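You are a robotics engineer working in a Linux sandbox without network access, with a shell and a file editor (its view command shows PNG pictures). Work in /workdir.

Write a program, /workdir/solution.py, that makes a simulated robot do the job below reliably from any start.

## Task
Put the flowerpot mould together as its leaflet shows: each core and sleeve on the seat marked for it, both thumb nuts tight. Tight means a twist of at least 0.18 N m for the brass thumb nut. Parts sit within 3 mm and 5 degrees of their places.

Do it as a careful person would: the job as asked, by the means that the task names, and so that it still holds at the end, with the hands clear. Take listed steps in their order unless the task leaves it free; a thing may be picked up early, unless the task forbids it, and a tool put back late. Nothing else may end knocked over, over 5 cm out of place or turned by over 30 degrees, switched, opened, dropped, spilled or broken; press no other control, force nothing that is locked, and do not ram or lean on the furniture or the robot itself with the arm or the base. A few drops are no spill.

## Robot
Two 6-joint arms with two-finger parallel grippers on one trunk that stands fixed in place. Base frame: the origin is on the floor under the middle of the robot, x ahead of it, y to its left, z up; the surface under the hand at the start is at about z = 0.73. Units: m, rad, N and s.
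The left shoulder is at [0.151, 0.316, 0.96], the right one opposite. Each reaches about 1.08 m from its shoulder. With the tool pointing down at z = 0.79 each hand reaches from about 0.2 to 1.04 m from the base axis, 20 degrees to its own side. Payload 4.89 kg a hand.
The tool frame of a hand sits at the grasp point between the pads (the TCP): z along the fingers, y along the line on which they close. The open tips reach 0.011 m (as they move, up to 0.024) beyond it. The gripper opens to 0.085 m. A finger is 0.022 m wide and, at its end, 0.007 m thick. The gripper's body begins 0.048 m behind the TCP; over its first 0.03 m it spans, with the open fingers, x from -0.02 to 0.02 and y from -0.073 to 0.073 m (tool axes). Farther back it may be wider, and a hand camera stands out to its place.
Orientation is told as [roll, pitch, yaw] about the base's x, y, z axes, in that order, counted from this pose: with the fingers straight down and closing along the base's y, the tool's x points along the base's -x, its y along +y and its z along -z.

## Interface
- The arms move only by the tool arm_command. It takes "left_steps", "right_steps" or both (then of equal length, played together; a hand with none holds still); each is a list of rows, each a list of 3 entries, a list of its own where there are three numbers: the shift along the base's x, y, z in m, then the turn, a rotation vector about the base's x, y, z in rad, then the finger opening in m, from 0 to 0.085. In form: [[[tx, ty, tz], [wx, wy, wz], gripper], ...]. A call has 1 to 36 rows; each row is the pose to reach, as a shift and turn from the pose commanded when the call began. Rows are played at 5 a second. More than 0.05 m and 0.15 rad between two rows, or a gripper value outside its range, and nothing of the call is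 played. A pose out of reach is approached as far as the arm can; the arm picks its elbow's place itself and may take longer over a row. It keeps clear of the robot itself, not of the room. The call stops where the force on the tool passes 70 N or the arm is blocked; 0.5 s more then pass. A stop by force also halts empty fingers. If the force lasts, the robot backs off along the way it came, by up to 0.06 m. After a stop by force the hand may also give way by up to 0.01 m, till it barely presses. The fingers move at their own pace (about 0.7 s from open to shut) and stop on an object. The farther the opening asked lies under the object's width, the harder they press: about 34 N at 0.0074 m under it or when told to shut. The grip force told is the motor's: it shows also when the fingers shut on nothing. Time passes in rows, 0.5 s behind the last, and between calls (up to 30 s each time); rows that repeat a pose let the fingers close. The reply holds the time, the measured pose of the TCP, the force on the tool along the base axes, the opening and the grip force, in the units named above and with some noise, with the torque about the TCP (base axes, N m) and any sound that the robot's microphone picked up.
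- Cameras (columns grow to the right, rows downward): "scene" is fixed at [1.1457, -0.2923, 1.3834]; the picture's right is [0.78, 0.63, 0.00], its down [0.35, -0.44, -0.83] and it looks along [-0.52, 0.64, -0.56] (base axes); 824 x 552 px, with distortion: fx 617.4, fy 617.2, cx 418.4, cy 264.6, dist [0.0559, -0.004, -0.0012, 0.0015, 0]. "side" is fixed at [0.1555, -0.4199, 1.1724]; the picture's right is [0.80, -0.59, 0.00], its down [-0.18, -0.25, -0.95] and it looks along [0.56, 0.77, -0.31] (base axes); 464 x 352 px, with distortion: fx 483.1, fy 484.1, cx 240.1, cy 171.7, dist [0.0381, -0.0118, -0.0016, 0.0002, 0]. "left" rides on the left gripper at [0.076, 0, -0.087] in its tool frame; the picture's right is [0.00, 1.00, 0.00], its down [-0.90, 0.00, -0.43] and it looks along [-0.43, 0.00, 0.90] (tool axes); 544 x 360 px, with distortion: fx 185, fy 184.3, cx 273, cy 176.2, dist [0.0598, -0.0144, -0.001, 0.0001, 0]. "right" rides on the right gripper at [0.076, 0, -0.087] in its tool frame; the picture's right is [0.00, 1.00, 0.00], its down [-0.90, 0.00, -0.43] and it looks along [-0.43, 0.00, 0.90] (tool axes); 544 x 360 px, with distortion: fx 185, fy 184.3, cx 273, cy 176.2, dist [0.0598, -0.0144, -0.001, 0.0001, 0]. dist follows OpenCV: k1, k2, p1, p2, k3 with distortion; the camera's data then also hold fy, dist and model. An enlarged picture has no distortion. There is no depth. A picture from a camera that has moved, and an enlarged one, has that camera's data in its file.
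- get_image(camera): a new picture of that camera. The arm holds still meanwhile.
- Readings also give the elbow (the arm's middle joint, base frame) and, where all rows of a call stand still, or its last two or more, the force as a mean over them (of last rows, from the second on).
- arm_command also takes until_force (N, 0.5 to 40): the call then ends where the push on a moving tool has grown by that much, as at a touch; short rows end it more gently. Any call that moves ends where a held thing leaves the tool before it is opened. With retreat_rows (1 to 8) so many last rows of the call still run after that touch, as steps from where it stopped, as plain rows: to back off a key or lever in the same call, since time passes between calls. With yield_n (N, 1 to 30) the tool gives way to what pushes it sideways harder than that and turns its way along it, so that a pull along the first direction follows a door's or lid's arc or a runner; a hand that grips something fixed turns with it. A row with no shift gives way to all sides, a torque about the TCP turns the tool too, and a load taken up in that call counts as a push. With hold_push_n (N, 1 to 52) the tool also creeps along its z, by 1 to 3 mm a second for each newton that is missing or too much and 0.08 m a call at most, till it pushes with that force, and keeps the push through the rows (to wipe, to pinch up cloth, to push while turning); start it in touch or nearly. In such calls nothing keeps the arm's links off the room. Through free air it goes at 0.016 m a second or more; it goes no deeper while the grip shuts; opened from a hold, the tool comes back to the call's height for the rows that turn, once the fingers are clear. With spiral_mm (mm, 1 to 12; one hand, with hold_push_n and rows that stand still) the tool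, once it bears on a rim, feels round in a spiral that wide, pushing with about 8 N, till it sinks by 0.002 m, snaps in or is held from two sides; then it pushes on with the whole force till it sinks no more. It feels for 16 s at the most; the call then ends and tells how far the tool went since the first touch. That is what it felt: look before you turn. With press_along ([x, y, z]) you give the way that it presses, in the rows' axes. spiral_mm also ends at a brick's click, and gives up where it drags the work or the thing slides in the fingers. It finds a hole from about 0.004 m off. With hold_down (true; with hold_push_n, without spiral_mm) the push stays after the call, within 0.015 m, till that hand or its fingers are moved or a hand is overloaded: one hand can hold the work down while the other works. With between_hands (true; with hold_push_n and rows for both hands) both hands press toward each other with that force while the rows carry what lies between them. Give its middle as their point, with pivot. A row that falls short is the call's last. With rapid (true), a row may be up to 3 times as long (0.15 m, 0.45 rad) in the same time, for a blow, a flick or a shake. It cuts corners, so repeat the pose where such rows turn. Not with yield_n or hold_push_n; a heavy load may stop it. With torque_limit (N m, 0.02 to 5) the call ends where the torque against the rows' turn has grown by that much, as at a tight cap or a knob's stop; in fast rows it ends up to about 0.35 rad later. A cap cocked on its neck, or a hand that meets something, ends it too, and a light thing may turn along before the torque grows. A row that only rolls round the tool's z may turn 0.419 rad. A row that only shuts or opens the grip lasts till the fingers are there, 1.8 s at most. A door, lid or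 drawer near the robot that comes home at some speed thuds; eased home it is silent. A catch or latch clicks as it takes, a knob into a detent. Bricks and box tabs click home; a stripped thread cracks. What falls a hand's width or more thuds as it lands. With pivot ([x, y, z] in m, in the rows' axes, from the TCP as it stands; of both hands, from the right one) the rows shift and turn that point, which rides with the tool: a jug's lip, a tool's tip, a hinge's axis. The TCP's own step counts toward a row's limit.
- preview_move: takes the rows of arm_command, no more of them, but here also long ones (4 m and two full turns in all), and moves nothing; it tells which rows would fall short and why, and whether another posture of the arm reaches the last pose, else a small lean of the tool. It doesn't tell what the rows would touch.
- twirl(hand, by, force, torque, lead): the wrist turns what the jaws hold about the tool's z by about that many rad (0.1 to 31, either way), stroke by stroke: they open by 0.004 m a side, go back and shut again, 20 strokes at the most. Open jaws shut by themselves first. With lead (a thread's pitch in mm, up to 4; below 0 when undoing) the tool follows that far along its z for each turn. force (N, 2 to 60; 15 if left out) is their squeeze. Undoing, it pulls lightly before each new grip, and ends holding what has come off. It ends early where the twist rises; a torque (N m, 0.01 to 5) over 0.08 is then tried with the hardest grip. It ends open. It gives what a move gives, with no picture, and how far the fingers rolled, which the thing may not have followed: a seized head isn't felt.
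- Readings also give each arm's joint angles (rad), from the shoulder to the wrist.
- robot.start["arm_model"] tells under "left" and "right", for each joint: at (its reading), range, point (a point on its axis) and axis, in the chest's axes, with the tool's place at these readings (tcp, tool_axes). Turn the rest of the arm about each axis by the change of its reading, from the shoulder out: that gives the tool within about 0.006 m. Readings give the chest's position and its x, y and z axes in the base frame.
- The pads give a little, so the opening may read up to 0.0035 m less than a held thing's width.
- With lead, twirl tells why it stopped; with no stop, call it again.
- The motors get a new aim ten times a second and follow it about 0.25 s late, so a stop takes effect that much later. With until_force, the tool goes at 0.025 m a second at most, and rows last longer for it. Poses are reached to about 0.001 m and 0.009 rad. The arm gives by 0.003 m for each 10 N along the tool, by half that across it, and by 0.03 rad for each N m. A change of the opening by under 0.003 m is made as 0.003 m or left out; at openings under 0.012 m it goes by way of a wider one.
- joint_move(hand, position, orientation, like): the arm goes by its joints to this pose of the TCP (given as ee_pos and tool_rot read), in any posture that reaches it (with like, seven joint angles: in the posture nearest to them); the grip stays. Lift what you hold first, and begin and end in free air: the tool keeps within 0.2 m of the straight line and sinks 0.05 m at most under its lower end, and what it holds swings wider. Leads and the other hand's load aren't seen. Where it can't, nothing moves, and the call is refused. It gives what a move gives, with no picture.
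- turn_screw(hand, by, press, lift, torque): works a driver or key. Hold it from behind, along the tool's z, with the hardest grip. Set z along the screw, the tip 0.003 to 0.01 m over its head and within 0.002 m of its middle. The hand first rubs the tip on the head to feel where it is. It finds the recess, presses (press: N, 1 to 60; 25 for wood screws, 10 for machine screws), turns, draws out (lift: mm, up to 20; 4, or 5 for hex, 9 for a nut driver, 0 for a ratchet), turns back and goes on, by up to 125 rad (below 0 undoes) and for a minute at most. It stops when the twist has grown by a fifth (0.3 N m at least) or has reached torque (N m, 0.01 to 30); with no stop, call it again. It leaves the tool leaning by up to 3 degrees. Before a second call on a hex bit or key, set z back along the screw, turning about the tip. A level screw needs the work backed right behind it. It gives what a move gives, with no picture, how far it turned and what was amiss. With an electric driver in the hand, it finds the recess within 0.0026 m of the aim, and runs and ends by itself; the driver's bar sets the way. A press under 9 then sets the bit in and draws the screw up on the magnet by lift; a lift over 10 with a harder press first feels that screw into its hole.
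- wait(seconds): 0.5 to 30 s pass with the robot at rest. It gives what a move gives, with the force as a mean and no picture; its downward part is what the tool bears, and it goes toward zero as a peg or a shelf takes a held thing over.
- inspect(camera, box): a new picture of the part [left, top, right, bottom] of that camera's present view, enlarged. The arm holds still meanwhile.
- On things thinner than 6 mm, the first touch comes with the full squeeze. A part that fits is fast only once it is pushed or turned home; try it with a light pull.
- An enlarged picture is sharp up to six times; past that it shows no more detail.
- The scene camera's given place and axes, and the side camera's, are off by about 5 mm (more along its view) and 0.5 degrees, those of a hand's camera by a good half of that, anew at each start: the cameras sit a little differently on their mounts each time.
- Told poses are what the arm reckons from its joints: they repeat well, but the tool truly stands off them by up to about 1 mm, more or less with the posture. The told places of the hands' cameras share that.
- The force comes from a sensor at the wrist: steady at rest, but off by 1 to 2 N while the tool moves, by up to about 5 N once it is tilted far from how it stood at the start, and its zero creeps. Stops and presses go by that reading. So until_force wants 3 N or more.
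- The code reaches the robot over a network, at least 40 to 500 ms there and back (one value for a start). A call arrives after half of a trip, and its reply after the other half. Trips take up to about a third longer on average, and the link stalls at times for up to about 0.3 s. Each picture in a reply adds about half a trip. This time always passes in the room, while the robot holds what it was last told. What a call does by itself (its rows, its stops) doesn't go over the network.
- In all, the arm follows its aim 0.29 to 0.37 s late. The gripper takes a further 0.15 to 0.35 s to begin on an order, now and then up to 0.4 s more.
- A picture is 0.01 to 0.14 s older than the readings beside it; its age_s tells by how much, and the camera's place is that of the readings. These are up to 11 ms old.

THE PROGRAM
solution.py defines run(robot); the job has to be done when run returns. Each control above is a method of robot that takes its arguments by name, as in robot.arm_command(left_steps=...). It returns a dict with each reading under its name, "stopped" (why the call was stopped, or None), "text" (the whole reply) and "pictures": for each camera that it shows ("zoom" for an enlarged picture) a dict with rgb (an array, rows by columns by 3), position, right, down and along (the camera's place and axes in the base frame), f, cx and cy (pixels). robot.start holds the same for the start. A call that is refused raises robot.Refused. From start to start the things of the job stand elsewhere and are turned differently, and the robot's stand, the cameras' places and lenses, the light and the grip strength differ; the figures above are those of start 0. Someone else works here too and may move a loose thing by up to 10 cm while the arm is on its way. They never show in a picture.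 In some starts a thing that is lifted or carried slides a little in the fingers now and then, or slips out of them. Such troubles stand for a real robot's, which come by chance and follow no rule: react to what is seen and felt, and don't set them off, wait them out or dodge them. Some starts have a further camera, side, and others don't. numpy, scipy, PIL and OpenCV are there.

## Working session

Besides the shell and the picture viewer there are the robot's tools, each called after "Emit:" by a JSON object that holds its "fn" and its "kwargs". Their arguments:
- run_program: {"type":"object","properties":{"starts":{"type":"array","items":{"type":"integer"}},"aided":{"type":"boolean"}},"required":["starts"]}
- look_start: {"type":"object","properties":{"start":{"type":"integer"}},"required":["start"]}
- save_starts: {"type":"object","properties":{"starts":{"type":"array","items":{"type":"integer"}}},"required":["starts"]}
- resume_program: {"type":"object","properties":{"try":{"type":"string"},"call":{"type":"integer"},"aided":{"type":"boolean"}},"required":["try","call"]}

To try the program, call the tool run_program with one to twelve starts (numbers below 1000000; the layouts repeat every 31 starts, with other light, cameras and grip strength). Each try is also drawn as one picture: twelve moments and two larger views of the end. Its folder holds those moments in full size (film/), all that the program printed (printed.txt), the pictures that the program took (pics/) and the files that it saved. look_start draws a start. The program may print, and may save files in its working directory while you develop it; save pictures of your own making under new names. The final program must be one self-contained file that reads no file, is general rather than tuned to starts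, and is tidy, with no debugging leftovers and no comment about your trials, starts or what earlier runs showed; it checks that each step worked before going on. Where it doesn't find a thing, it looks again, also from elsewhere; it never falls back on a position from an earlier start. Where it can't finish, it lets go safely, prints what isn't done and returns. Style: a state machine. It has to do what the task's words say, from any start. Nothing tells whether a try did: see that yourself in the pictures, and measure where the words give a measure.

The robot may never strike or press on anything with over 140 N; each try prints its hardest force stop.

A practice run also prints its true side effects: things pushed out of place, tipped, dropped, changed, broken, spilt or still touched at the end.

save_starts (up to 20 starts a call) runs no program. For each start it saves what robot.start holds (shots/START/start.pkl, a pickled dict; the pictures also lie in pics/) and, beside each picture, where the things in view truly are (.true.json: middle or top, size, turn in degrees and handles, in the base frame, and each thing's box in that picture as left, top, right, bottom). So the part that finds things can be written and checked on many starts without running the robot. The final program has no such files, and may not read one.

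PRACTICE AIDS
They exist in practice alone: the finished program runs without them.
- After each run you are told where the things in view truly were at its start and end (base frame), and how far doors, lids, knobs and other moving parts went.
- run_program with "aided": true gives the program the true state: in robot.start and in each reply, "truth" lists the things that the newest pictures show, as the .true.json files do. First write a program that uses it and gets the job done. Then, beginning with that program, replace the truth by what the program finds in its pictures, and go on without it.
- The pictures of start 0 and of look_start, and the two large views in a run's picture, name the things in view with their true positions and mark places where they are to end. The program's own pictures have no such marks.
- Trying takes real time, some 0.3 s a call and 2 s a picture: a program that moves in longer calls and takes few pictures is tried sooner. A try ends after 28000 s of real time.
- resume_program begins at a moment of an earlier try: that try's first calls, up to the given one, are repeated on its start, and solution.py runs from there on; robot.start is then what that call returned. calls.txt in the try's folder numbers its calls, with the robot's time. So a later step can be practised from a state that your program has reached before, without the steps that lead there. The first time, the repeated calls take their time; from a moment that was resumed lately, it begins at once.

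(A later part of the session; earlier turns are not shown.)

```bash
cd /workdir; sed -n 250,500p src/80_job.py; cat dev/tail.py
```

```text
        part = in_base(self.grip, self.hand.pose)
        view = self.look_at(part)
        part = refine([view], part, [outline_of(part, view)], (2.5, 1.5, 0.8, 0.5), SLIDING if part.kind is BAR else STANDING)
        debug('grip', view, part, (in_tool(part, self.hand.pose).origin - self.grip.origin) * 1000)
        if part.support < 0.4:
            raise Trouble(f"the {part.kind.name} has shifted in the fingers")
        self.grip = in_tool(part, self.hand.pose)
        self.hand.middles.append(self.grip.origin[1])

    def check_grip(self):
        if not self.hand.holds(self.grip.width):
            raise Trouble(f"the {self.grip.kind.name} is not in the hand")

    def seen_sitting(self, step):
        view = self.look_at(self.seated(step))
        seen = confirm(view, self.seated(step))
        debug('check', view, seen or self.seated(step), (seen.origin - self.seated(step).origin) * 1000 if seen else None)
        return seen is not None and self.sits(seen, step)

    # ------------------------------------------------------------ states

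    def park(self):
        """Takes the right hand out of the way."""
        shift = RIGHT_PARK - self.robot.start["right_ee_pos"]
        count = int(np.linalg.norm(shift) / 0.045) + 1
        self.robot.arm_command(right_steps=[[(shift * (k + 1) / count).tolist(), [0.0, 0.0, 0.0], WIDE_OPEN]
                                            for k in range(count)])
        return State.FIND_PLATE

    def find_plate(self):
        for pose in OVERVIEWS:
            self.hand.move(np.array(pose))
            view = self.hand.look(BENCH_MIDDLE + CORNERS[::2] * (0.2, 0.28, 0.0))
            guess, score = match_plate(view, BENCH_MIDDLE, 0.22, wrap(np.arange(60) * np.pi / 30), 3 * MM)
            if score > 0.6:
                self.room = Room(measure_plate(view, guess)[0])
                return State.CALIBRATE
        print("the base plate is not to be seen")
        return State.RETREAT

    def calibrate(self):
        """Measures the plate, and with it how the camera sits on the hand."""
        room, views, poses = self.room, [], []
        for shift, distance, lean, yaw in CALIBRATION_VIEWS:
            self.hand.move(viewing_pose(room.point(0.0, shift), distance, lean, room.yaw + yaw, 0.2))
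            view = self.hand.look(np.array([room.point(*corner) for corner in CORNERS * (0.045, 0.105, 0.0)]))
            pose, support = measure_plate(view, np.append(room.origin, room.yaw))
            if support > 0.4:
                views.append(view)
                poses.append(pose)
        if len(views) < 4:
            raise Trouble("the base plate could not be measured")
        mount, plate, miss = calibrate(views, poses)
        debug('calibrated', mount * 1000, plate, miss, len(views))
        if miss > 1.0:
            raise Trouble("the views of the base plate disagree")
        self.hand.mount, self.room = mount, Room(plate)
        return State.SURVEY

    def survey(self):
        """Finds the leaflet and the loose parts, from a second angle where one is missing."""
        room = self.room
        for slant in (0.0, 0.3, 0.6):
            self.go_look(room.point(0.14, 0.0, -PLATE_HEIGHT), 0.36, slant)
            line = measure_leaflet(self.look_round(room.point(0.27, 0.0, -PLATE_HEIGHT), 0.13), room)
            if line:
                room.leaflet = line
                break
        for slant, corner in product((0.0, 0.35), CORNERS):
            if not slant or any(len(self.loose(sort)) < len(self.open_steps(sort)) for sort in self.wanted()):
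                self.scan(room.point(*(QUARTER_HALF * corner + (0.02, 0.0, -PLATE_HEIGHT))), slant)
        debug('survey', room.leaflet, [(p.kind.name[:7], np.round(room.local(p.origin)[:2] * 1000).astype(int).tolist(), round(float(p.support), 2)) for p in room.parts])
        return State.CHOOSE

    def choose(self):
        if not self.wanted():
            return State.RETREAT
        sort = self.wanted()[0]
        self.room.shunned.clear()
        self.step = self.open_steps(sort)[0]
        self.part = best_of(self.loose(sort) + [replace(self.seated(self.step), support=0.0)])
        return State.LOCATE

    def locate(self):
        """Looks at the chosen part and its neighbours, and wider if it has gone from there."""
        sort, centre = self.part.kind, self.part.origin
        self.forget()
        if not (self.part.support and self.room.at_home(self.part)):
            return State.SEARCH
        for reach, distance, slant in ((0.06, 0.22, 0.0), (0.12, 0.34, 0.0), (0.12, 0.3, 0.35)):
            self.go_look(centre, distance, slant)
            view = self.look_round(centre, max(reach + 0.02, 0.11 * (sort is BAR)))
            found = [part for part in self.detect(view, centre, reach, self.wanted()) if part.kind is sort]
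            if found:
                self.part = min(found, key=lambda part: flat_distance(part.origin, centre))
                debug('located', view, self.part, (self.part.origin - centre) * 1000)
                return State.GRASP if flat_distance(self.part.origin, centre) < 0.02 else State.LOCATE
        return State.SEARCH

    def search(self):
        """Finds a part that may lie anywhere and anyhow."""
        sort = self.part.kind
        part = next(filter(None, map(self.examine, self.leads())), None)
        if part is None:
            print(f"a {sort.name} is not to be found")
            return State.CHOOSE if self.loose(sort) else State.RETREAT
        self.believe(part)
        self.step = next((step for step in self.open_steps(sort) if self.sits(part, step) or self.on_stud(part, step)),
                         self.step)
        if not self.sits(part, self.step):
            return State.GRASP
        self.complete()
        return State.CHOOSE

    def grasp(self):
        hand, room, step = self.hand, self.room, self.step
        plan = plan_grasp(room, self.part, self.seated(step), hand.aim)
        if plan is None or (self.on_stud(self.part, step) and plan.rest is not None):
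            room.shunned.clear()
            raise Trouble(f"no room to take the {step.kind.name}")
        debug('plan', plan.pose, plan.opening, plan.rest)
        self.believe(replace(in_base(plan.grip, plan.pose), support=self.part.support))
        grip = replace(plan.grip, origin=plan.grip.origin + (0.0, hand.middle, 0.0))
        hand.asked = plan.opening
        self.travel(raised(plan.pose, HOVER))
        room.shunned.append(plan.pose)       # till the part is in the hand
        pose = self.follow_part(grip)
        hand.move(raised(pose, HOVER))
        if hand.lower(pose, 6.0, [0.0]) and hand.pose[2] - pose[2] > 1.5 * MM:
            raise Trouble("the fingers met something")
        hand.settle(self.follow_part(grip))
        hand.set_opening(grip.width - SQUEEZE)
        debug('gripped', hand.opening, grip.width)
        if not hand.holds(grip.width):
            hand.set_opening(plan.opening)
            raise Trouble(f"the {step.kind.name} is not in the hand")
        room.shunned.pop()
        self.grip, self.rest = in_tool(self.part, hand.pose), plan.rest
        self.grip.origin[1] = grip.origin[1]
        self.forget()
        if self.on_stud(self.part, step):
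            return State.INSERT
        hand.rise(step.kind.peg + HEADROOM, 0.01)
        return State.CARRY if self.rest is None else State.SET_ASIDE

    def set_aside(self):
        """Rests the part on a free spot, from where it can be taken in a better grip."""
        hand, width = self.hand, self.grip.width
        pose, _ = plan_parking(self.room, self.grip, self.rest or 0.0, hand.aim)
        self.travel(None if pose is None else raised(pose, HEADROOM))
        hand.lower(raised(pose, -0.014), 4.0, np.arange(0.0, 0.03, 0.006))
        debug('aside', (hand.pose - pose) * 1000, self.room.local(pose[:3]) * 1000)
        if abs(hand.pose[2] - pose[2]) > 2.5 * MM or not hand.holds(width):
            self.grip.support = 0.0
        self.put_down()
        self.back_off(width)
        return State.LOCATE

    def carry(self):
        self.travel(raised(self.setting_pose(), self.step.entry + HEADROOM))
        self.check_grip()
        self.measure_grip()
        self.hand.settle(raised(self.setting_pose(), self.step.entry + 4 * MM))
        return State.INSERT

    def insert(self):
        hand, step, width = self.hand, self.step, self.grip.width
        hand.lower(raised(hand.aim, -self.height_over_seat() - 3 * MM), 5.0, [3 * MM, step.entry + 3 * MM])
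        debug('lowered', self.height_over_seat() * 1000)
        self.check_grip()
        if step.kind is NUT:
            return State.TIGHTEN
        for stuck in (1.5 * MM, 4.5 * MM):
            if self.height_over_seat() > stuck:
                hand.feel_in()
                debug('spiral', self.height_over_seat() * 1000, hand.stopped[29:70] if hand.stopped else None)
                self.check_grip()
        if self.height_over_seat() > step.entry - 2 * MM:
            raise Trouble(f"the {step.kind.name} does not go in")
        self.put_down()
        self.back_off(width)
        return State.CHECK

    def tighten(self):
        hand, step = self.hand, self.step
        home = np.append(self.seated(step).origin[:2], hand.pose[2] - self.height_over_seat())
        self.put_down()
        for torque in NUT_TORQUES:
            step.tight = hand.screw(torque)
            debug('twirl', (hand.pose[:3] - home) * 1000, hand.stopped)
            if step.tight or hand.opening < 2 * NUT.radius:
                break
            hand.settle(np.array([*home[:2], max(hand.aim[2], home[2]), 0.0, 0.0, hand.aim[5]]))
        self.back_off(2 * NUT.radius)
        return State.CHECK

    def check(self):
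        if not self.seen_sitting(self.step):
            self.part.support = 0.0
            return State.LOCATE
        self.complete()
        return State.REVIEW if all(step.part for step in self.steps if step.layer == self.step.layer) else State.CHOOSE

    def review(self):
        """Looks over a finished layer before it is covered or left."""
        self.go_look(self.room.point(0.0, 0.0, self.step.seat[2]), 0.24)
        for step in self.steps:
            if step.layer == self.step.layer and not self.seen_sitting(step):
                self.step, self.part, step.part = step, step.part, None
                self.part.support = 0.0
                return State.LOCATE
        return State.CHOOSE

    def recover(self):
        """Sets down what may still hang in the fingers, and gets the hand clear."""
        hand = self.hand
        if self.part is None:
            return State.FIND_PLATE
        if self.grip:
            hand.set_opening(0.0)
            debug('held?', hand.opening, self.room.local(in_base(self.grip, hand.pose).middle) * 1000)
            sag = 0.008 if self.grip.support else 0.0
            self.grip = replace(in_tool(in_base(self.grip, hand.pose), raised(hand.pose, sag)), support=0.0)
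            if hand.opening > 4 * MM:
                return State.SET_ASIDE
            self.put_down()
        self.back_off(2 * self.part.kind.radius)
        return State.CHOOSE if self.step.part else State.LOCATE

    def retreat(self):
        """Says what isn't done, lets go of what is held and takes the hand away."""
        hand = self.hand
        for step in self.steps:
            if step.part is None:
                print(f"not done: {step.kind.name} on the {step.place}")
        if self.grip:
            hand.lower(raised(hand.aim, self.room.table - lowest(in_base(self.grip, hand.pose)) - 0.014), 4.0, [0.014])
            self.back_off(self.grip.width)
        hand.rise(0.25, 0.04)
        return State.DONE


def run(robot):
    Assembly(robot).run()


# ================================================================ development only
import pickle as _pickle, traceback as _traceback, builtins as _builtins, io as _io, base64 as _base64
np.set_printoptions(suppress=True, linewidth=250, precision=1)
_LOG, _SHOTS, _NOW, _STATES = [], [], [0.0, 0], {}
_KINDS = {k.name: k for k in CORES + SLEEVES + (SPACER, NUT, CUP, BAR)}
_RESUME = None
_INJECT = 0.0
_TRUTH = []
_TN = {'small core': 'small brass core', 'medium core': 'medium brass core', 'large core': 'large brass core', 'yellow sleeve': 'yellow mould sleeve', 'red sleeve': 'red mould sleeve', 'blue sleeve': 'blue mould sleeve', 'pouring cup': 'white pouring cup', 'clamp bar': 'black clamp bar', 'spacer': 'steel spacer', 'thumb nut': 'brass thumb nut'}

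def _log(text):
    _LOG.append(f"{_NOW[0]:.0f} #{_NOW[1]} {text}")

def print(*a):
    _log("** " + " ".join(map(str, a)))
    if 'Error' in str(a[0]): _builtins.print(*[str(x)[:400] for x in a])

def _draw(view, part, name):
    im = np.clip(255 * (view.rgb / 255) ** 0.8, 0, 255).astype(np.uint8)[:, :, ::-1].copy()
    for u, v in view.project(moved(outline_of(part, view), part.axes, part.origin)[:, :3]):
        if abs(u) < 2000 and abs(v) < 2000: cv2.circle(im, (int(u * 16), int(v * 16)), 16, (255, 0, 255), -1, cv2.LINE_AA, 4)
    cv2.imwrite(name, im)

def debug(tag, *a):
    a = list(a)
    if a and isinstance(a[0], View):
        view, part = a[:2]
        name = f"d{_NOW[1]:03d}_{tag}.jpg"
        _draw(view, part, name)
        _SHOTS.append((_NOW[1], tag, view.mount, part.kind.name, part.origin.copy(), part.axes.copy()))
        a = [f"s{part.support:.2f}"] + a[2:]
        if _TRUTH and tag in ('examined', 'grip') or _TRUTH and tag == 'close' and not part.upright:
            ts = [t for t in _TRUTH[-1] if t['name'] == _TN[part.kind.name]]
            if ts:
                t = min(ts, key=lambda t: np.linalg.norm(t['centre'] - part.middle))
                a += ['| err', (part.middle - t['centre']) * 1000, 'true tilt', t['tilt']]
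    _log(f"{tag} " + " ".join(np.array2string(x, precision=3 if tag in ('plan', 'plate', 'calibrated') else 1) if isinstance(x, np.ndarray) else f"{x:.4g}" if isinstance(x, float) else str(x) for x in a))

_vinit = View.__init__
def _init(self, picture, mount=None):
    _vinit(self, picture, mount); self.mount = mount
View.__init__ = _init

class _Recorder:
    def __init__(s, robot):
        s.robot = robot; s.start = robot.start; s.Refused = robot.Refused; s.log = [('start', {}, robot.start)]
    def __getattr__(s, name):
        def call(**kw):
            r = getattr(s.robot, name)(**kw)
            s.log.append((name, kw, r)); _NOW[0] = r.get('time_s', _NOW[0]); _NOW[1] += 1
            if r.get('truth'): _TRUTH[:] = [r['truth']['things'] if isinstance(r['truth'], dict) else r['truth']]
            if r.get('stopped') and not any(w in r['stopped'] for w in ('changed by as much', 'sank and bears', 'twist at the wrist')): _log(f"stopped: {r['stopped'].split('; the commanded')[0]}")
            odd = [l for l in r.get('text', '').split('\n') if 'sound' in l or 'heard' in l]
            if odd: _log(' | '.join(odd))
            return r
        return call

class _P(_pickle.Pickler):
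    def persistent_id(s, o):
        if isinstance(o, Kind): return ('k', o.name)
        if isinstance(o, _Recorder): return ('r',)
        if isinstance(o, type) and o.__name__ in ('Part', 'Step', 'Room', 'Grasp'): return ('c', o.__name__)

def _freeze(job):
    f = _io.BytesIO()
    _P(f).dump(({k: v for k, v in job.__dict__.items() if k != 'hand' and not callable(v) or k == 'robot'},
                {k: v for k, v in job.hand.__dict__.items() if not k.startswith('first')}))
    return f.getvalue()

def _thaw(job, data, rec):
    class U(_pickle.Unpickler):
        def persistent_load(s, p): return _KINDS[p[1]] if p[0] == 'k' else globals()[p[1]] if p[0] == 'c' else rec
    a, b = U(_io.BytesIO(data)).load()
    job.__dict__.update(a); job.hand.__dict__.update(b)

def run(robot):
    if _RESUME:
        r = robot.get_image(camera='left'); robot.start = {**robot.start, **r}
    rec = _Recorder(robot)
    job = Assembly(rec)
    if _RESUME:
        _thaw(job, _base64.b64decode(_RESUME[2]), rec); _NOW[1] = _RESUME[0] + 1
        job.park = lambda: State[_RESUME[1]]
    for st in State:
        if hasattr(job, st.name.lower()):
            def wrapped(f=getattr(job, st.name.lower()), st=st):
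                if st.name in ('SEARCH', 'RETREAT', 'SET_ASIDE', 'REVIEW'): _log(f"> {st.name}")
                if st.name == 'LOCATE': _log(f"> LOCATE {job.part.kind.name}")
                _STATES[(_NOW[1], st.name)] = _freeze(job)
                return f()
            setattr(job, st.name.lower(), wrapped)
    if _INJECT:
        rng, plain, done = np.random.default_rng(int(robot.start['pictures']['left']['rgb'].sum())), job.travel, set()
        def travel(goal):
            if job.grip and job.step not in done and job.rest is None:
                done.add(job.step)
                route = job.route(goal)
                if rng.random() < _INJECT and route is not None and len(route) > 3:
                    n = rng.integers(1, len(route) - 1); hand = job.hand
                    hand.travel(route[:n]); hand.asked = job.grip.width + 0.02
                    hand.follow(route[n:n + 3]); rec.wait(seconds=1)
                    raise Trouble('INJECTED drop')
            plain(goal)
        job.travel = travel
    try:
        job.run()
    except Exception:
        print(_traceback.format_exc()[-400:]); _log(_traceback.format_exc())
    _builtins.print('left:', sum(s.part is None for s in job.steps))
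    open('log.txt', 'w').write('\n'.join(_LOG) + '\n')
    _pickle.dump(rec.log, open('rec.pkl', 'wb')); _pickle.dump(_SHOTS, open('shots.pkl', 'wb')); _pickle.dump(_STATES, open('states.pkl', 'wb'))
```

```bash
cd /workdir; cat src/20_view.py src/30_plate.py; cat dev/t6.py dev/t9.py
```

```text
# ---------------------------------------------------------------- pictures

class View:
    """A picture and its camera; `mount` is the camera's shift and turn on its bracket."""

    def __init__(self, picture, mount=None):
        self.rgb = cv2.GaussianBlur(picture["rgb"].astype(np.float32), (0, 0), 0.7)
        self.focal = np.array([picture["f"], picture.get("fy", picture["f"])])
        self.middle = np.array([picture["cx"], picture["cy"]])
        self.dist = picture.get("dist")
        u, _, v = np.linalg.svd(np.array([picture[k] for k in ("right", "down", "along")]))
        self.told = np.array(picture["position"], float), u @ v
        self.remount(np.zeros(6) if mount is None else mount)

    def remount(self, mount):
        position, axes = self.told
        self.position = position + axes.T @ mount[:3]
        self.axes = turn(mount[3:]) @ axes

    def project(self, points):
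        local = (np.asarray(points, float) - self.position) @ self.axes.T
        xy = local[..., :2] / np.maximum(local[..., 2:], 1e-3)
        if self.dist is not None:
            k1, k2, p1, p2 = self.dist[:4]
            x, y = xy[..., 0], xy[..., 1]
            r2 = np.minimum(x * x + y * y, 4.0)
            k = 1 + k1 * r2 + k2 * r2 * r2
            xy = np.stack([x * k + 2 * p1 * x * y + p2 * (r2 + 2 * x * x),
                           y * k + p1 * (r2 + 2 * y * y) + 2 * p2 * x * y], -1)
        return xy * self.focal + self.middle

    def pixel_size(self, point):
        return max(float((np.asarray(point) - self.position) @ self.axes[2]), 0.02) / self.focal[0]

    def inside(self, pixels, border=0.0):
        size = np.array(self.rgb.shape[1::-1]) - 1
        return np.all((pixels >= border) & (pixels <= size - border), -1)

    def sample(self, pixels, how=cv2.INTER_LINEAR):
        grid = pixels.reshape(len(pixels), -1, 2).astype(np.float32)
        found = cv2.remap(self.rgb, grid[..., 0], grid[..., 1], how, borderMode=cv2.BORDER_REPLICATE)
        return found.reshape(pixels.shape[:-1] + (3,))

    def colours(self, points):
        return self.sample(self.project(points))

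    def ground(self, centre, half, step):
        """The level square round `centre` as seen from straight above, and its points."""
        ticks = np.arange(-round(half / step), round(half / step) + 1) * step
        x, y = np.meshgrid(ticks, ticks, indexing="ij")
        points = np.stack([x, y, 0 * x], -1) + centre
        pixels = self.project(points)
        return self.sample(pixels), points, self.inside(pixels)

    def edges(self, outline, reach):
        """The strongest colour step within `reach` of each outline point: pixel, normal, found."""
        pixels = self.project(outline[:, :3])
        along = unit(self.project(outline[:, :3] + 1e-4 * outline[:, 3:]) - pixels)
        normal = np.stack([-along[:, 1], along[:, 0]], 1)
        reach = max(reach / self.pixel_size(outline[:, :3].mean(0)), 2.0)
        steps = np.arange(-np.ceil(2 * reach) - 2, np.ceil(2 * reach) + 3) * 0.5
        probes = (pixels[:, None, None] + steps[None, :, None, None] * normal[:, None, None]
                  + np.array([-1.0, 0.0, 1.0])[None, None, :, None] * along[:, None, None])
        profile = self.sample(probes, cv2.INTER_CUBIC).mean(2)
        slope = np.linalg.norm(profile[:, 2:] - profile[:, :-2], axis=2)
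        steps = steps[2:-2]
        before, here, after = slope[:, :-2], slope[:, 1:-1], slope[:, 2:]
        level = profile[:, 2:-2].mean(2)
        peak = (here >= before) & (here >= after) & (here > 1.5 + 0.02 * level)
        best = np.argmax(peak * here / (level + 40) * np.exp(-0.5 * (steps / reach) ** 2), 1)
        row = np.arange(len(outline))
        a, b, c = before[row, best], here[row, best], after[row, best]
        offset = steps[best] + 0.5 * np.clip(0.5 * (a - c) / np.minimum(a - 2 * b + c, -1e-6), -1, 1)
        hits = pixels + offset[:, None] * normal
        return hits, normal, peak[row, best] & self.inside(hits, 2.5)


def solve(residuals, start, scale, stiffness, rounds=4):
    """Robust Gauss-Newton; `stiffness` ties each unknown to zero change, per unit of residual."""
    x = np.array(start, float)
    tie = np.diag(np.broadcast_to(np.asarray(stiffness, float), x.shape) ** 2)
    for _ in range(rounds):
        r = residuals(x)
        slopes = np.stack([(residuals(x + 1e-6 * e) - r) / 1e-6 for e in np.eye(len(x))], 1)
        weighted = slopes / (1 + (r / scale) ** 2)[:, None]
        x -= np.linalg.solve(weighted.T @ slopes + tie, weighted.T @ r + tie @ (x - start))
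    return x


def misses(view, outline, edges):
    hits, normal, found = edges
    return np.sum((view.project(outline[found, :3]) - hits[found]) * normal[found], 1)


def fit(views, outlines_at, start, reaches, stiffness=1.0):
    """Moves an outline for each view onto its edges; gives the unknowns and the share that lies on one."""
    def residuals(y):
        return np.concatenate([misses(*each) for each in zip(views, outlines_at(y), edges)])

    x = np.array(start, float)
    for reach in reaches:
        outlines = outlines_at(x)
        pixel = views[0].pixel_size(outlines[0][:, :3].mean(0))
        edges = [view.edges(outline, reach) for view, outline in zip(views, outlines)]
        if sum(found.sum() for _, _, found in edges) < 2 * len(x):
            return x, 0.0
        x = solve(residuals, x, max(0.2 * reach / pixel, 0.4), stiffness)
    return x, np.sum(np.abs(residuals(x)) < max(0.3 * MM / pixel, 0.8)) / sum(map(len, outlines))

# ---------------------------------------------------------------- the base plate
# Its frame: origin in the middle seat on the top face, y along the seats, the labels toward -x.

TABLE_GUESS = 0.73
PLATE_HEIGHT = 0.014
PLATE_MIDDLE, PLATE_HALF = (-0.002, 0.0), (0.032, 0.092)
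SEAT_PITCH = 0.043
LABEL_X, LABEL_HALF = -0.027, (0.005, 0.0195)
STUD_Y, STUD_HEIGHT = 0.078, 0.0505
SEATS = (SEAT_PITCH, 0.0, -SEAT_PITCH)
LABEL_COLOURS = ((200, 170, 40), (170, 50, 50), (45, 75, 150))
PLATE_OUTLINE = np.vstack(
    [rectangle(PLATE_MIDDLE, PLATE_HALF, 0.0, 4 * MM)]
    + [rectangle((LABEL_X, y), LABEL_HALF, 0.0, 3 * MM) for y in SEATS]
    + [circle(radius * MM, centre=(0.0, y), count=20) for y, radius in zip(SEATS, (4.0, 5.0, 6.0))])


def plate_outline(pose):
    return moved(PLATE_OUTLINE, rot_z(pose[3]), pose[:3])


def tinted(rgb):
    """Brightness and stressed colour differences, for matching under any light."""
    log = np.log(rgb + 15.0)
    return np.stack([0.6 * log.mean(-1), log[..., 0] - log[..., 1],
                     0.5 * (log[..., 0] + log[..., 1]) - log[..., 2]], -1).astype(np.float32)


def plate_sketch(yaw, step):
    """How the plate looks from above, and which pixels of that count."""
    ticks = np.arange(-round(0.108 / step), round(0.108 / step) + 1) * step
    local = np.stack(np.meshgrid(ticks, ticks, indexing="ij"), -1) @ rot_z(yaw)[:2, :2]
    beyond = np.max(np.abs(local - PLATE_MIDDLE) - PLATE_HALF, -1)
    sketch = np.where(beyond[..., None] < 0, (165, 168, 172), (55, 72, 62)).astype(np.float32)
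    for y, colour, radius in zip(SEATS, LABEL_COLOURS, (4 * MM, 5 * MM, 6 * MM)):
        sketch[np.all(np.abs(local - (LABEL_X, y)) < LABEL_HALF, -1)] = colour
        sketch[np.linalg.norm(local - (0.0, y), axis=-1) < radius] = 90
    sketch, used = tinted(cv2.GaussianBlur(sketch, (0, 0), 0.7)), beyond < 6 * MM
    return (sketch - sketch[used].mean(0)) * used[..., None], used.astype(np.float32)


def match_plate(view, centre, reach, yaws, step):
    """The plate's pose within `reach` of `centre` that matches best, and how well (up to 1)."""
    image, points, _ = view.ground(centre, reach + 0.108, step)
    image = tinted(image)
    best = (None, -1.0)
    for yaw in yaws:
        sketch, used = plate_sketch(yaw, step)
        spread = cv2.matchTemplate((image ** 2).sum(-1), used, cv2.TM_CCORR) - sum(
            cv2.matchTemplate(image[..., k].copy(), used, cv2.TM_CCORR) ** 2 for k in range(3)) / used.sum()
        score = cv2.matchTemplate(image, sketch, cv2.TM_CCORR) / np.sqrt(
            np.maximum(spread, 1.0) * (sketch ** 2).sum())
        i, j = np.unravel_index(np.argmax(score), score.shape)
        if score[i, j] > best[1]:
            best = (np.append(points[i + len(used) // 2, j + len(used) // 2], yaw), float(score[i, j]))
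    return best


def measure_plate(view, guess):
    """The plate's pose as this one view has it, and the share of its outline that is borne out."""
    pose, _ = match_plate(view, guess[:3], 0.025, [guess[3]], 1 * MM)
    return fit([view], lambda x: [plate_outline(x)], pose, np.array([3, 2.2, 1.5, 1, 0.8]) * MM, (20, 20, 20, 2))


def calibrate(views, poses):
    """The camera's mount and the plate's pose that agree with all views, and the median miss."""
    edges = [view.edges(plate_outline(pose), 1 * MM) for view, pose in zip(views, poses)]

    def residuals(x):
        outline = plate_outline(x[6:])
        for view in views:
            view.remount(x[:6])
        return np.concatenate([misses(view, outline, found) for view, found in zip(views, edges)])

    x = np.append(np.zeros(6), np.median(poses, 0))
    for scale in (8.0, 2.0, 0.6):
        x = solve(residuals, x, scale, [100] * 3 + [50] * 3 + [1] * 4)
    return x[:6], x[6:], float(np.median(np.abs(residuals(x))))

from lib import *
from geo import truth,kit
np.set_printoptions(suppress=True,linewidth=150,precision=3)
STEPS=[(c,(0,y,0)) for c,y in zip(CORES,SEATS)][::-1]+[(c,(0,y,0)) for c,y in zip(SLEEVES,SEATS)]+[(SPACER,(0,y,0)) for y in (STUD_Y,-STUD_Y)]+[(BAR,(0,0,0.034))]+[(NUT,(0,y,0.044)) for y in (STUD_Y,-STUD_Y)]+[(CUP,(0,y,0.044)) for y in SEATS]
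ENTRY={SPACER:0.0505,BAR:0.0165,NUT:0.0065,**{s:c.height for s,c in zip(SLEEVES,CORES)}}
def layout(i):
    k=kit(i); room=Room(np.array([k[0]+0.02,k[1]-0.145,0.744,0]))
    for t in truth(i):
        if t['name'] in NM:
            s=NM[t['name']]; room.parts.append(Part(s,np.r_[t['centre'][:2],0.743 if s.peg else 0.73],rot_z(np.radians(t['yaw']) if s is BAR else 0)))
    room.leaflet=(max(0.235,max(room.local(part_points(p))[:,0].max() for p in room.parts)+0.012),0)
    return room
def handle(room,p,seat,now,verbose=False):
    "returns list of notes, ok, last pose"
    s=p.kind; out=[]; seat=Part(s,seat,rot_z(np.pi/2))
    for n in range(6):
        look=plan_look(room,p.middle,0.22,now)
        if look is None: return out+['NOLOOK'],False,now
        if plan_route(room,now,look,hand_shape(WIDE_OPEN),0.03,False) is None: return out+['NOROUTE look'],False,now
        t0=time.time(); g=plan_grasp(room,p,seat,look); dt=time.time()-t0
        if g is None: return out+[f'NONE t{dt:.0f}'],False,now
        gap=room.clearance(g.pose[None],hand_shape(g.opening),max(lowest(p),room.place(room.support(p.middle))[-1]),p)[0]
        if plan_route(room,look,raised(g.pose,0.06),hand_shape(g.opening),0.03,False) is None: return out+['NOROUTE hover'],False,now
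        room.parts.remove(p)
        sp,c=plan_setting(room,g.grip,seat,g.pose) if g.rest is None else plan_parking(room,g.grip,g.rest,g.pose)
        if sp is None: return out+['NOPARK'],False,now
        r=plan_route(room,g.pose,raised(sp,ENTRY.get(s,0.009)*(g.rest is None)+HEADROOM),loaded_shape(g.grip,g.grip.width),0.018,True)
        if r is None: return out+['NOROUTE carry'],False,now
        hmax=max(lowest(in_base(g.grip,q)) for q in r)-room.table
        if verbose or abs(g.pose[4])>0.35 or gap<0.006 or g.rest is not None or c>1 or dt>2:
            out.append(f"l{g.pose[4]:.2f}>{sp[4]:.2f} g{gap*1000:.0f} c{c:.1f} {'' if g.rest is None else 'R%.1f '%g.rest}{'E ' if abs(g.grip.axes[1,2])>.5 else ''}n{len(r)} h{hmax*1000:.0f} t{dt:.0f}")
        now=raised(sp,0.06); p=squared(in_base(g.grip,sp))
        if g.rest and abs(g.rest-np.pi)>0.1:
            p=centred(s,p.middle,attitude(s.lying_tilt,p.yaw)); p.origin[2]+=room.table-lowest(p); p=squared(p)
        room.parts.append(p)
        if g.rest is None: return out,True,now
    return out+['LOOP'],False,now
if __name__=='__main__':
  for i in (map(int,sys.argv[1:]) if sys.argv[1:] else range(31)):
    room=layout(i); loose=list(room.parts); now=np.array([0.6,0.3,0.9,0,0,0]); res=[]; t0=time.time()
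    for s,seat in STEPS:
        p=next(p for p in loose if p.kind is s); loose.remove(p)
        out,ok,now=handle(room,p,room.point(*seat),now,len(sys.argv)==2)
        if out: res.append(s.name[:8]+' '+' , '.join(out))
    print(i,round(time.time()-t0),'; '.join(res),flush=True)
from t6 import *
rng=np.random.default_rng(int(sys.argv[1]))
for n in range(int(sys.argv[2])):
    i=rng.integers(31); room=layout(i); loose=list(room.parts); k=rng.choice([0,1,2,3,4,5,6,7,9,10,11,12,13])
    for s,seat in STEPS[:k]:
        p=next(p for p in loose if p.kind is s); loose.remove(p); p.origin=room.point(*seat); p.axes=rot_z(np.pi/2)
    s,seat=STEPS[k]; p=next(p for p in loose if p.kind is s); room.parts.remove(p)
    tilt=rng.choice([s.lying_tilt,np.pi],p=[0.7,0.3]) if s is not SPACER else np.pi/2
    if s in CORES: tilt=s.lying_tilt
    while True:
        xy=p.origin+rng.uniform()*(room.point(*seat)-p.origin)+rng.normal(0,0.04,3)
        q=centred(s,xy,attitude(tilt,rng.uniform(-3.14,3.14))); top=room.place(room.support(q.middle))[-1]
        q.origin[2]+=top-lowest(q)
        if room.gaps(part_points(q),floor=top).min()>0 and room.local(q.middle)[0]>-0.29: break
    room.parts.append(q); t0=time.time()
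    out,ok,_=handle(room,q,room.point(*seat),np.array([0.6,0.3,0.9,0,0,0]),True)
    print('ok ' if ok else 'BAD',i,s.name[:8],round(np.degrees(tilt)),(room.local(q.middle)*1000).round().astype(int),'|',' , '.join(o.split(' n')[0] for o in out),round(time.time()-t0),flush=True)
```

```bash
cd /workdir; cat src/40_parts.py src/45_astray.py
```

```text
# ---------------------------------------------------------------- the parts
# A part's frame: origin in the middle of the face that it rests on, z up along its axis.

@dataclass(frozen=True, eq=False)
class Kind:
    name: str
    profile: np.ndarray      # (radius, height) of the outside, from the bottom up
    bores: np.ndarray        # radii of the openings in the bottom and the top face
    tint: tuple              # ranges of log(red / green) and log(green / blue)

    @property
    def radius(self):
        return self.profile[:, 0].max()

    @property
    def height(self):
        return self.profile[-1, 1]

    @property
    def peg(self):
        return -self.profile[0, 1]

    @property
    def band(self):
        """The heights between which it is widest; the fingers hold it there."""
        return self.profile[self.profile[:, 0] == self.radius, 1]

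    @property
    def lying_tilt(self):
        """The tilt at which it lies on its side: a core rests on its flange and its tip."""
        radius, height = self.profile[-2]
        return np.pi / 2 + np.arctan2(self.radius - radius, max(height - self.band[1], MM))


def kind(name, profile, bores, tint):
    return Kind(name, np.array(profile) * MM, np.array(bores) * MM, tint)


def core(name, peg, flange, top, height):
    return kind(name, [(peg - 1, -9), (peg, -8), (peg, 0), (flange, 0), (flange, 7), (flange - 1, 8),
                       (flange - 2.2, 8), (top + 0.9, height - 1), (top, height)], (0, 0), YELLOW)


def tube(name, radius, height, bores, tint):
    return kind(name, [(radius, 0), (radius, height)], bores, tint)


YELLOW, RED, BLUE = ((-0.1, 0.45), (0.45, 3)), ((0.45, 3), (-0.4, 0.5)), ((-3, -0.15), (-3, -0.25))
GREY, BLACK = ((-0.2, 0.2), (-0.25, 0.25)), ((-0.25, 0.2), (-0.4, 0.2))
CORES = (core("small core", 4, 9, 4.6, 19), core("medium core", 5, 11, 5.85, 22),
         core("large core", 6, 13, 7.05, 25))
SLEEVES = (tube("yellow sleeve", 15, 34, (9.4, 2.95), YELLOW), tube("red sleeve", 17, 34, (11.4, 2.95), RED),
           tube("blue sleeve", 19, 34, (13.4, 2.95), BLUE))
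SPACER = tube("spacer", 8, 34, (4.4, 4.4), GREY)
NUT = kind("thumb nut", [(7, 0), (7, 5), (13, 5), (13, 14)], (3.25, 3.25), YELLOW)
CUP = kind("pouring cup", [(3.8, -9), (4.8, -8), (4.8, 0), (9, 0), (9, 14)], (0, 7.35), GREY)
BAR = tube("clamp bar", 18, 10, (5.1, 5.1), BLACK)
BAR_HALF = (0.091, 0.018)
BAR_HOLES = ((-STUD_Y, 3.4 * MM), (STUD_Y, 3.4 * MM)) + tuple((y, BAR.bores[1]) for y in SEATS)


@dataclass(eq=False)
class Part:
    kind: Kind
    origin: np.ndarray
    axes: np.ndarray = field(default_factory=lambda: np.eye(3))
    support: float = 0.0     # share of its outline that the pictures bore out

    def at(self, height):
        return self.origin + height * self.axes[:, 2]

    def local(self, points):
        return (points - self.origin) @ self.axes

    @property
    def middle(self):
        return self.at((self.kind.height - self.kind.peg) / 2)

    @property
    def yaw(self):
        return float(np.arctan2(-self.axes[0, 1], self.axes[1, 1]))

    @property
    def tilt(self):
        return float(np.arccos(np.clip(self.axes[2, 2], -1, 1)))

    @property
    def upright(self):
        return self.tilt < 0.01

    @property
    def span(self):
        """Its least and its greatest y."""
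        radii, heights = self.kind.profile.T
        along = np.clip(self.axes[1, 2], -1, 1)
        return self.origin[1] + np.array([np.min(heights * along - radii * np.sqrt(1 - along ** 2)),
                                          np.max(heights * along + radii * np.sqrt(1 - along ** 2))])

    @property
    def width(self):
        return float(np.ptp(self.span))

    def end_for_end(self):
        return Part(self.kind, self.at(self.kind.band.sum()), self.axes @ turn([0.0, np.pi, 0.0]), self.support)


def centred(sort, middle, axes):
    return Part(sort, middle - (sort.height - sort.peg) / 2 * axes[:, 2], axes)


def attitude(tilt, toward):
    """The axes of a round part whose top is tilted toward a level direction; its y stays level."""
    return rot_z(toward) @ turn([0.0, tilt, 0.0])


def top_outline(sort):
    rims = [circle(sort.profile[-1, 0], sort.height, count=40)]
    return np.vstack(rims + [circle(sort.bores[1], sort.height, count=28)] * bool(sort.bores[1]))


def bore_outlines(sort, eye):
    """The rims of the openings that face `eye`."""
    return [circle(bore, height, count=int(bore / (0.4 * MM)) + 12)
            for bore, height, outward in zip(sort.bores, (-sort.peg, sort.height), (-1, 1))
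            if bore and outward * unit(eye - height * UP)[2] > 0.2]


def round_outline(sort, eye, with_peg):
    """The rims and flanks of a round part that can be seen from `eye`, in the part's frame."""
    radii, heights = sort.profile.T
    rims = {sort.height: radii[-1], **{height: sort.radius for height in sort.band}}
    if with_peg:
        rims[heights[0]] = radii[0]
    pieces = [circle(radius, height, count=int(radius / (0.4 * MM)) + 8) for height, radius in rims.items()]
    pieces += bore_outlines(sort, eye)
    toward, away = np.arctan2(eye[1], eye[0]), np.hypot(eye[0], eye[1])
    for (r0, h0), (r1, h1) in zip(sort.profile[:-1], sort.profile[1:]):
        if h1 - h0 > 4 * MM and (h0 >= 0 or with_peg):
            cosine = (r0 + (r1 - r0) / (h1 - h0) * (eye[2] - h0)) / max(away, 1e-6)
            count = int((h1 - h0) * away / np.linalg.norm(eye) / (1.5 * MM)) + 1
            for a in toward + np.arccos(cosine) * np.array([-1, 1]) if abs(cosine) < 0.9 else ():
                pieces.append(segment((r0 * np.cos(a), r0 * np.sin(a), h0), (r1 * np.cos(a), r1 * np.sin(a), h1), count))
    outline = np.vstack(pieces)
    rays = outline[:, None, :3] + unit(eye - outline[:, :3])[:, None] * (np.arange(1, 40) * MM)[:, None]
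    depth = np.interp(rays[..., 2], heights, radii, 0, 0) - np.hypot(rays[..., 0], rays[..., 1])
    return outline[depth.max(1) < 0.05 * MM]


def bar_outline(eye):
    """The bar's holes, and on each side the top edge or, if that side shows, the bottom edge."""
    pieces = [circle(radius, BAR.height, (x, 0.0), 16) for x, radius in BAR_HOLES]
    for axis, count in ((0, 10), (1, 36)):
        for sign in (-1, 1):
            ends = np.zeros((2, 3))
            ends[:, axis] = sign * BAR_HALF[axis]
            ends[:, 1 - axis] = -BAR_HALF[1 - axis], BAR_HALF[1 - axis]
            ends[:, 2] = 0.0 if sign * eye[axis] > BAR_HALF[axis] else BAR.height
            pieces.append(segment(*ends, count))
    return np.vstack(pieces)


def outline_of(part, view, with_peg=False):
    eye = part.local(view.position)
    return bar_outline(eye) if part.kind is BAR else round_outline(part.kind, eye, with_peg)


def refine(views, part, outlines, reaches, stiffness):
    """Fits a part's shift and its turn about its middle, starting from where it is thought to be."""
    def changed(x):
        return centred(part.kind, part.middle + x[:3], turn(x[3:]) @ part.axes)

    def outlines_at(x):
        guess = changed(x)
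        return [moved(outline, guess.axes, guess.origin) for outline in outlines]

    x, support = fit(views, outlines_at, np.zeros(6), np.array(reaches) * MM, stiffness)
    return replace(changed(x), support=support)


def best_of(parts):
    return max(parts, key=lambda part: part.support)


# How stiffly a fit keeps a part's x, y, z and its turn about them.
FREE, FIXED = 10.0, 1e7
STANDING = (FREE, FREE, FIXED, FIXED, FIXED, FIXED)
SLIDING = (FREE, FREE, FIXED, FIXED, FIXED, 1.0)
NEARBY = (4000.0, 4000.0, FIXED, FIXED, FIXED, 30.0)
TUMBLED = (FREE, FREE, 200.0, 1.0, 1.0, 1.0)


def has_tint(colour, tint):
    red, green, blue = np.moveaxis(np.log(colour + 8.0), -1, 0)
    return ((tint[0][0] < red - green) & (red - green < tint[0][1])
            & (tint[1][0] < green - blue) & (green - blue < tint[1][1]))


def face_matches(view, part):
    """Whether the top face has the part's colour, is even, and is brighter than its opening."""
    sort, bore = part.kind, part.kind.bores[1]
    ring = circle((sort.profile[-1, 0] + bore) / 2, sort.height)
    face = view.colours(moved(ring, part.axes, part.origin)[:, :3])
    hole = view.colours(moved(circle(0.5 * bore, sort.height), part.axes, part.origin)[:, :3])
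    colour = np.median(face, 0)
    even = np.percentile(np.linalg.norm(tinted(face) - tinted(colour), axis=1), 75) < 0.4
    hollow = not bore or np.percentile(hole.sum(1), 30) < (0.9 if sort is CUP else 0.7) * colour.sum()
    return has_tint(colour, sort.tint) and even and hollow


def peaks(score, least, apart, count):
    """Indices of the best local maxima."""
    tops = np.argwhere((score >= cv2.dilate(score, np.ones((2 * apart + 1,) * 2))) & (score > least))
    return [tuple(t) for t in tops[np.argsort(-score[tuple(tops.T)])][:count]]


def edge_field(image):
    """The edges' direction at each pixel as a doubled angle, of length 1 where there is a clear edge."""
    log = np.log(image + 25.0)
    slope = cv2.Sobel(log, -1, 0, 1) + 1j * cv2.Sobel(log, -1, 1, 0)
    doubled = (slope ** 2).sum(-1)
    return doubled / (np.abs(doubled) + 0.08)


def outline_score(edges, outline, step):
    """For each pixel: how well an outline centred there runs along the edges (up to 1)."""
    half = int(np.abs(outline[:, :2]).max() / step) + 2
    kernel = np.zeros((2 * half + 1,) * 2, complex)
    cells = np.round(outline[:, :2] / step).astype(int) + half
    np.add.at(kernel, tuple(cells.T), -(outline[:, 3] + 1j * outline[:, 4]) ** 2 / len(outline))
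    return sum(cv2.filter2D(pick(edges).astype(np.float32), -1, pick(kernel).astype(np.float32),
                            borderType=cv2.BORDER_CONSTANT) for pick in (np.real, np.imag))


def find_round(view, sort, centre, reach):
    """The upright parts of one kind that rest at the height of `centre`, within `reach` of it."""
    top = np.asarray(centre) + sort.height * UP
    step = max(view.pixel_size(top), sort.profile[-1, 0] / 16)
    image, points, seen = view.ground(top, reach + sort.radius + 2 * step, step)
    outline = top_outline(sort)
    score = outline_score(edge_field(image) * seen, outline, step)
    found = []
    for cell in peaks(score, 0.4, 3, 8):
        part = Part(sort, points[cell] - sort.height * UP)
        part = refine([view], part, [outline], (1.2 + step / MM, 0.8, 0.6), STANDING)
        if (part.support > 0.62 and np.abs(part.origin - centre).max() < reach and face_matches(view, part)
                and all(flat_distance(part.origin, other.origin) > sort.radius for other in found)):
            found.append(part)
    return found


BAR_YAWS = np.arange(60) * np.pi / 60


def find_bar(view, centre, reach):
    """The bar, if it lies at the height of `centre` within `reach` of it."""
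    step = 1.5 * MM
    image, points, seen = view.ground(np.asarray(centre) + BAR.height * UP, reach + BAR_HALF[0], step)
    edges = edge_field(image) * seen
    outline = bar_outline(UP)
    scores = np.array([outline_score(edges, moved(outline, rot_z(yaw), 0), step) for yaw in BAR_YAWS])
    best = None
    for cell in peaks(scores.max(0), 0.15, 3, 6):
        part = Part(BAR, points[cell] - BAR.height * UP, rot_z(BAR_YAWS[np.argmax(scores[:, cell[0], cell[1]])]))
        part = refine([view], part, [outline_of(part, view)], (4, 3, 2, 1.2, 0.8), SLIDING)
        face = moved(rectangle((0, 0), (0.085, 0.012), BAR.height, 8 * MM), part.axes, part.origin)[:, :3]
        if (part.support > (best.support if best else 0.55) and np.abs(part.origin - centre).max() < reach
                and has_tint(np.median(view.colours(face), 0), BAR.tint)):
            best = part
    return [best] if best else []


def find(view, sort, centre, reach):
    return find_bar(view, centre, reach) if sort is BAR else find_round(view, sort, centre, reach)


def confirm(view, part):
    """A part measured anew within a few millimetres of its known place; None if it isn't there."""
    if not part.upright:
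        outline, stiffness, least = outline_of(part, view, True), NEARBY, 0.35
    elif part.kind is BAR:
        outline, stiffness, least = outline_of(part, view), SLIDING, 0.55
    else:
        outline, stiffness, least = top_outline(part.kind), STANDING, 0.55
    seen = best_of([refine([view], part, [outline], reaches, stiffness) for reaches in ((3, 2, 1.2, 0.6), (1.2, 0.8, 0.6))])
    return seen if seen.support > least else None


# ---------------------------------------------------------------- parts that lie anyhow

def all_attitudes(sort):
    """Axes in even steps over all that look different."""
    if sort is BAR:
        return [rot_z(yaw) for yaw in BAR_YAWS]
    tilts = np.linspace(0.0, np.pi, 13)[:7 if sort is SPACER else 13]
    return [attitude(tilt, toward) for tilt in tilts
            for toward in np.linspace(0.0, 2 * np.pi, int(24 * np.sin(tilt)) + 1, endpoint=False)]


def cast(view, points, height):
    """Where the camera's rays through points meet a level plane."""
    rays = points - view.position
    return view.position + rays * (height - view.position[2]) / rays[..., 2:]


def search(views, sort, centre, reach, rise, attitudes):
    """Spots within `reach` of `centre` and `rise` of its height, and how well each attitude shows at each."""
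    step = 2 * MM if sort is BAR else max(sort.height + sort.peg, 2 * sort.radius) / 20
    ticks = [np.arange(-round(half / step), round(half / step) + 1) * step for half in (reach, reach, rise)]
    spots = centre + np.stack(np.meshgrid(*ticks, indexing="ij"), -1)
    scores = np.zeros((len(attitudes),) + spots.shape[:3], np.float32)
    for view in views:
        cells = np.round((cast(view, spots, centre[2]) - centre)[..., :2] / step).astype(int)
        half = np.abs(cells).max() + (50 if sort is BAR else 16)
        image, _, seen = view.ground(centre, half * step, step / 3)
        edges = edge_field(cv2.blur(image, (3, 3))[::3, ::3]) * seen[::3, ::3]
        for score, axes in zip(scores, attitudes):
            part = centred(sort, centre, axes)
            outline = moved(outline_of(part, view, True), axes, part.origin)
            flat = cast(view, outline[:, :3], centre[2])
            along = unit(cast(view, outline[:, :3] + 1e-4 * outline[:, 3:], centre[2]) - flat)
            score += outline_score(edges, np.hstack([flat - centre, along]), step)[tuple((cells + half).T)].T
    return spots, scores / len(views)


def guesses(sort, spots, scores, attitudes, count):
    """The best-scoring poses that differ clearly in attitude."""
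    spots, scores = spots.reshape(-1, 3), scores.reshape(len(attitudes), -1)
    chosen = []
    for k in np.argsort(-scores.max(1)):
        if len(chosen) < count and all(other.axes[:, 2] @ attitudes[k][:, 2] < 0.93 for other in chosen):
            chosen.append(centred(sort, spots[np.argmax(scores[k])], attitudes[k]))
    return chosen


def polish(views, part, stages=((3, 2), (1.5, 1), (0.8, 0.6))):
    """A tumbled part's pose fitted to the views; its outline is drawn anew at each stage."""
    for reaches in stages:
        part = refine(views, part, [outline_of(part, view, True) for view in views], reaches, TUMBLED)
    return part


def bore_support(views, part):
    """The share of the rims of a part's openings that lies on an edge."""
    on_edge = [np.zeros(1, bool)]
    for view in views:
        for rim in bore_outlines(part.kind, part.local(view.position)):
            rim = moved(rim, part.axes, part.origin)
            edges = view.edges(rim, 1.5 * MM)
            edges[2][edges[2]] = np.abs(misses(view, rim, edges)) * view.pixel_size(part.origin) < 0.5 * MM
            on_edge.append(edges[2])
    return np.concatenate(on_edge).mean()


def colour_share(view, part):
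    """The share of a part's picture that has its colour."""
    sort = part.kind
    heights = np.linspace(-sort.peg, sort.height, 12)[1:-1]
    inner = np.vstack([circle(0.5 * np.interp(h, *sort.profile.T[::-1]), h, count=8) for h in heights])
    return has_tint(view.colours(moved(inner, part.axes, part.origin)[:, :3]), sort.tint).mean()


def spot(view, sort, centre, reach, has_room):
    """What might be a part of this kind in one view; the height of each is only a guess."""
    attitudes = all_attitudes(sort)
    spots, scores = search([view], sort, centre, reach, 0.0, attitudes)
    tint = has_tint(view.colours(spots[:, :, 0]), sort.tint).astype(np.float32)
    score = (scores.max(0)[..., 0] + 0.3 * cv2.blur(tint, (9, 9))) * has_room(spots[:, :, 0])
    found = []
    for i, j in peaks(score, 0.4, 5, 5):
        near = np.s_[max(i - 4, 0):i + 5, max(j - 4, 0):j + 5]
        part = best_of([polish([view], guess)
                        for guess in guesses(sort, spots[near], scores[(slice(None), *near)], attitudes, 8)])
        found.append(replace(centred(sort, cast(view, part.middle, centre[2]), part.axes),
                             support=part.support * colour_share(view, part)))
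    return found


def measure(views, lead, has_room):
    """The pose of a part near `lead` as several views have it."""
    sort, attitudes = lead.kind, all_attitudes(lead.kind)
    if sort is BAR:
        attitudes = [rot_z(lead.yaw + yaw) @ turn([0.0, pitch, 0.0]) @ turn([roll, 0.0, 0.0])
                     for yaw in np.linspace(-0.06, 0.06, 5) for pitch in np.linspace(-0.36, 0.36, 13)
                     for roll in (-0.5, 0.0, 0.5)]
    spots, scores = search(views, sort, lead.middle, 0.016, 0.03, attitudes)
    part = best_of([polish(views, guess) for guess in guesses(sort, spots, scores * has_room(spots), attitudes, 8)])
    nudges = np.vstack([np.eye(3), -np.eye(3)]) * 1.2 * MM
    for _ in range(2):
        part = best_of([part] + [polish(views, replace(part, origin=part.origin + nudge), [(0.8, 0.6, 0.6)])
                                 for nudge in nudges])
    if sort is NUT or sort in SLEEVES:
        part = max(part, polish(views, part.end_for_end(), [(0.8, 0.6)]), key=lambda each: bore_support(views, each))
    part.support *= np.max([colour_share(view, part) for view in views])
    return part


def squared(part):
    """A measured part with its y level, and exactly upright or upside down if it is nearly so."""
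    if part.kind is SPACER and part.tilt > np.pi / 2:
        part = part.end_for_end()
    tilt, toward = part.tilt, np.arctan2(part.axes[1, 2], part.axes[0, 2])
    if part.kind is BAR:
        axes = part.axes if abs(part.axes[2, 0]) > 0.02 or tilt > 0.06 else rot_z(part.yaw)
    else:
        axes = attitude(tilt, toward) if np.sin(tilt) > 0.07 else attitude(np.pi * round(tilt / np.pi), 0.0)
    return replace(centred(part.kind, part.middle, axes), support=part.support)
```

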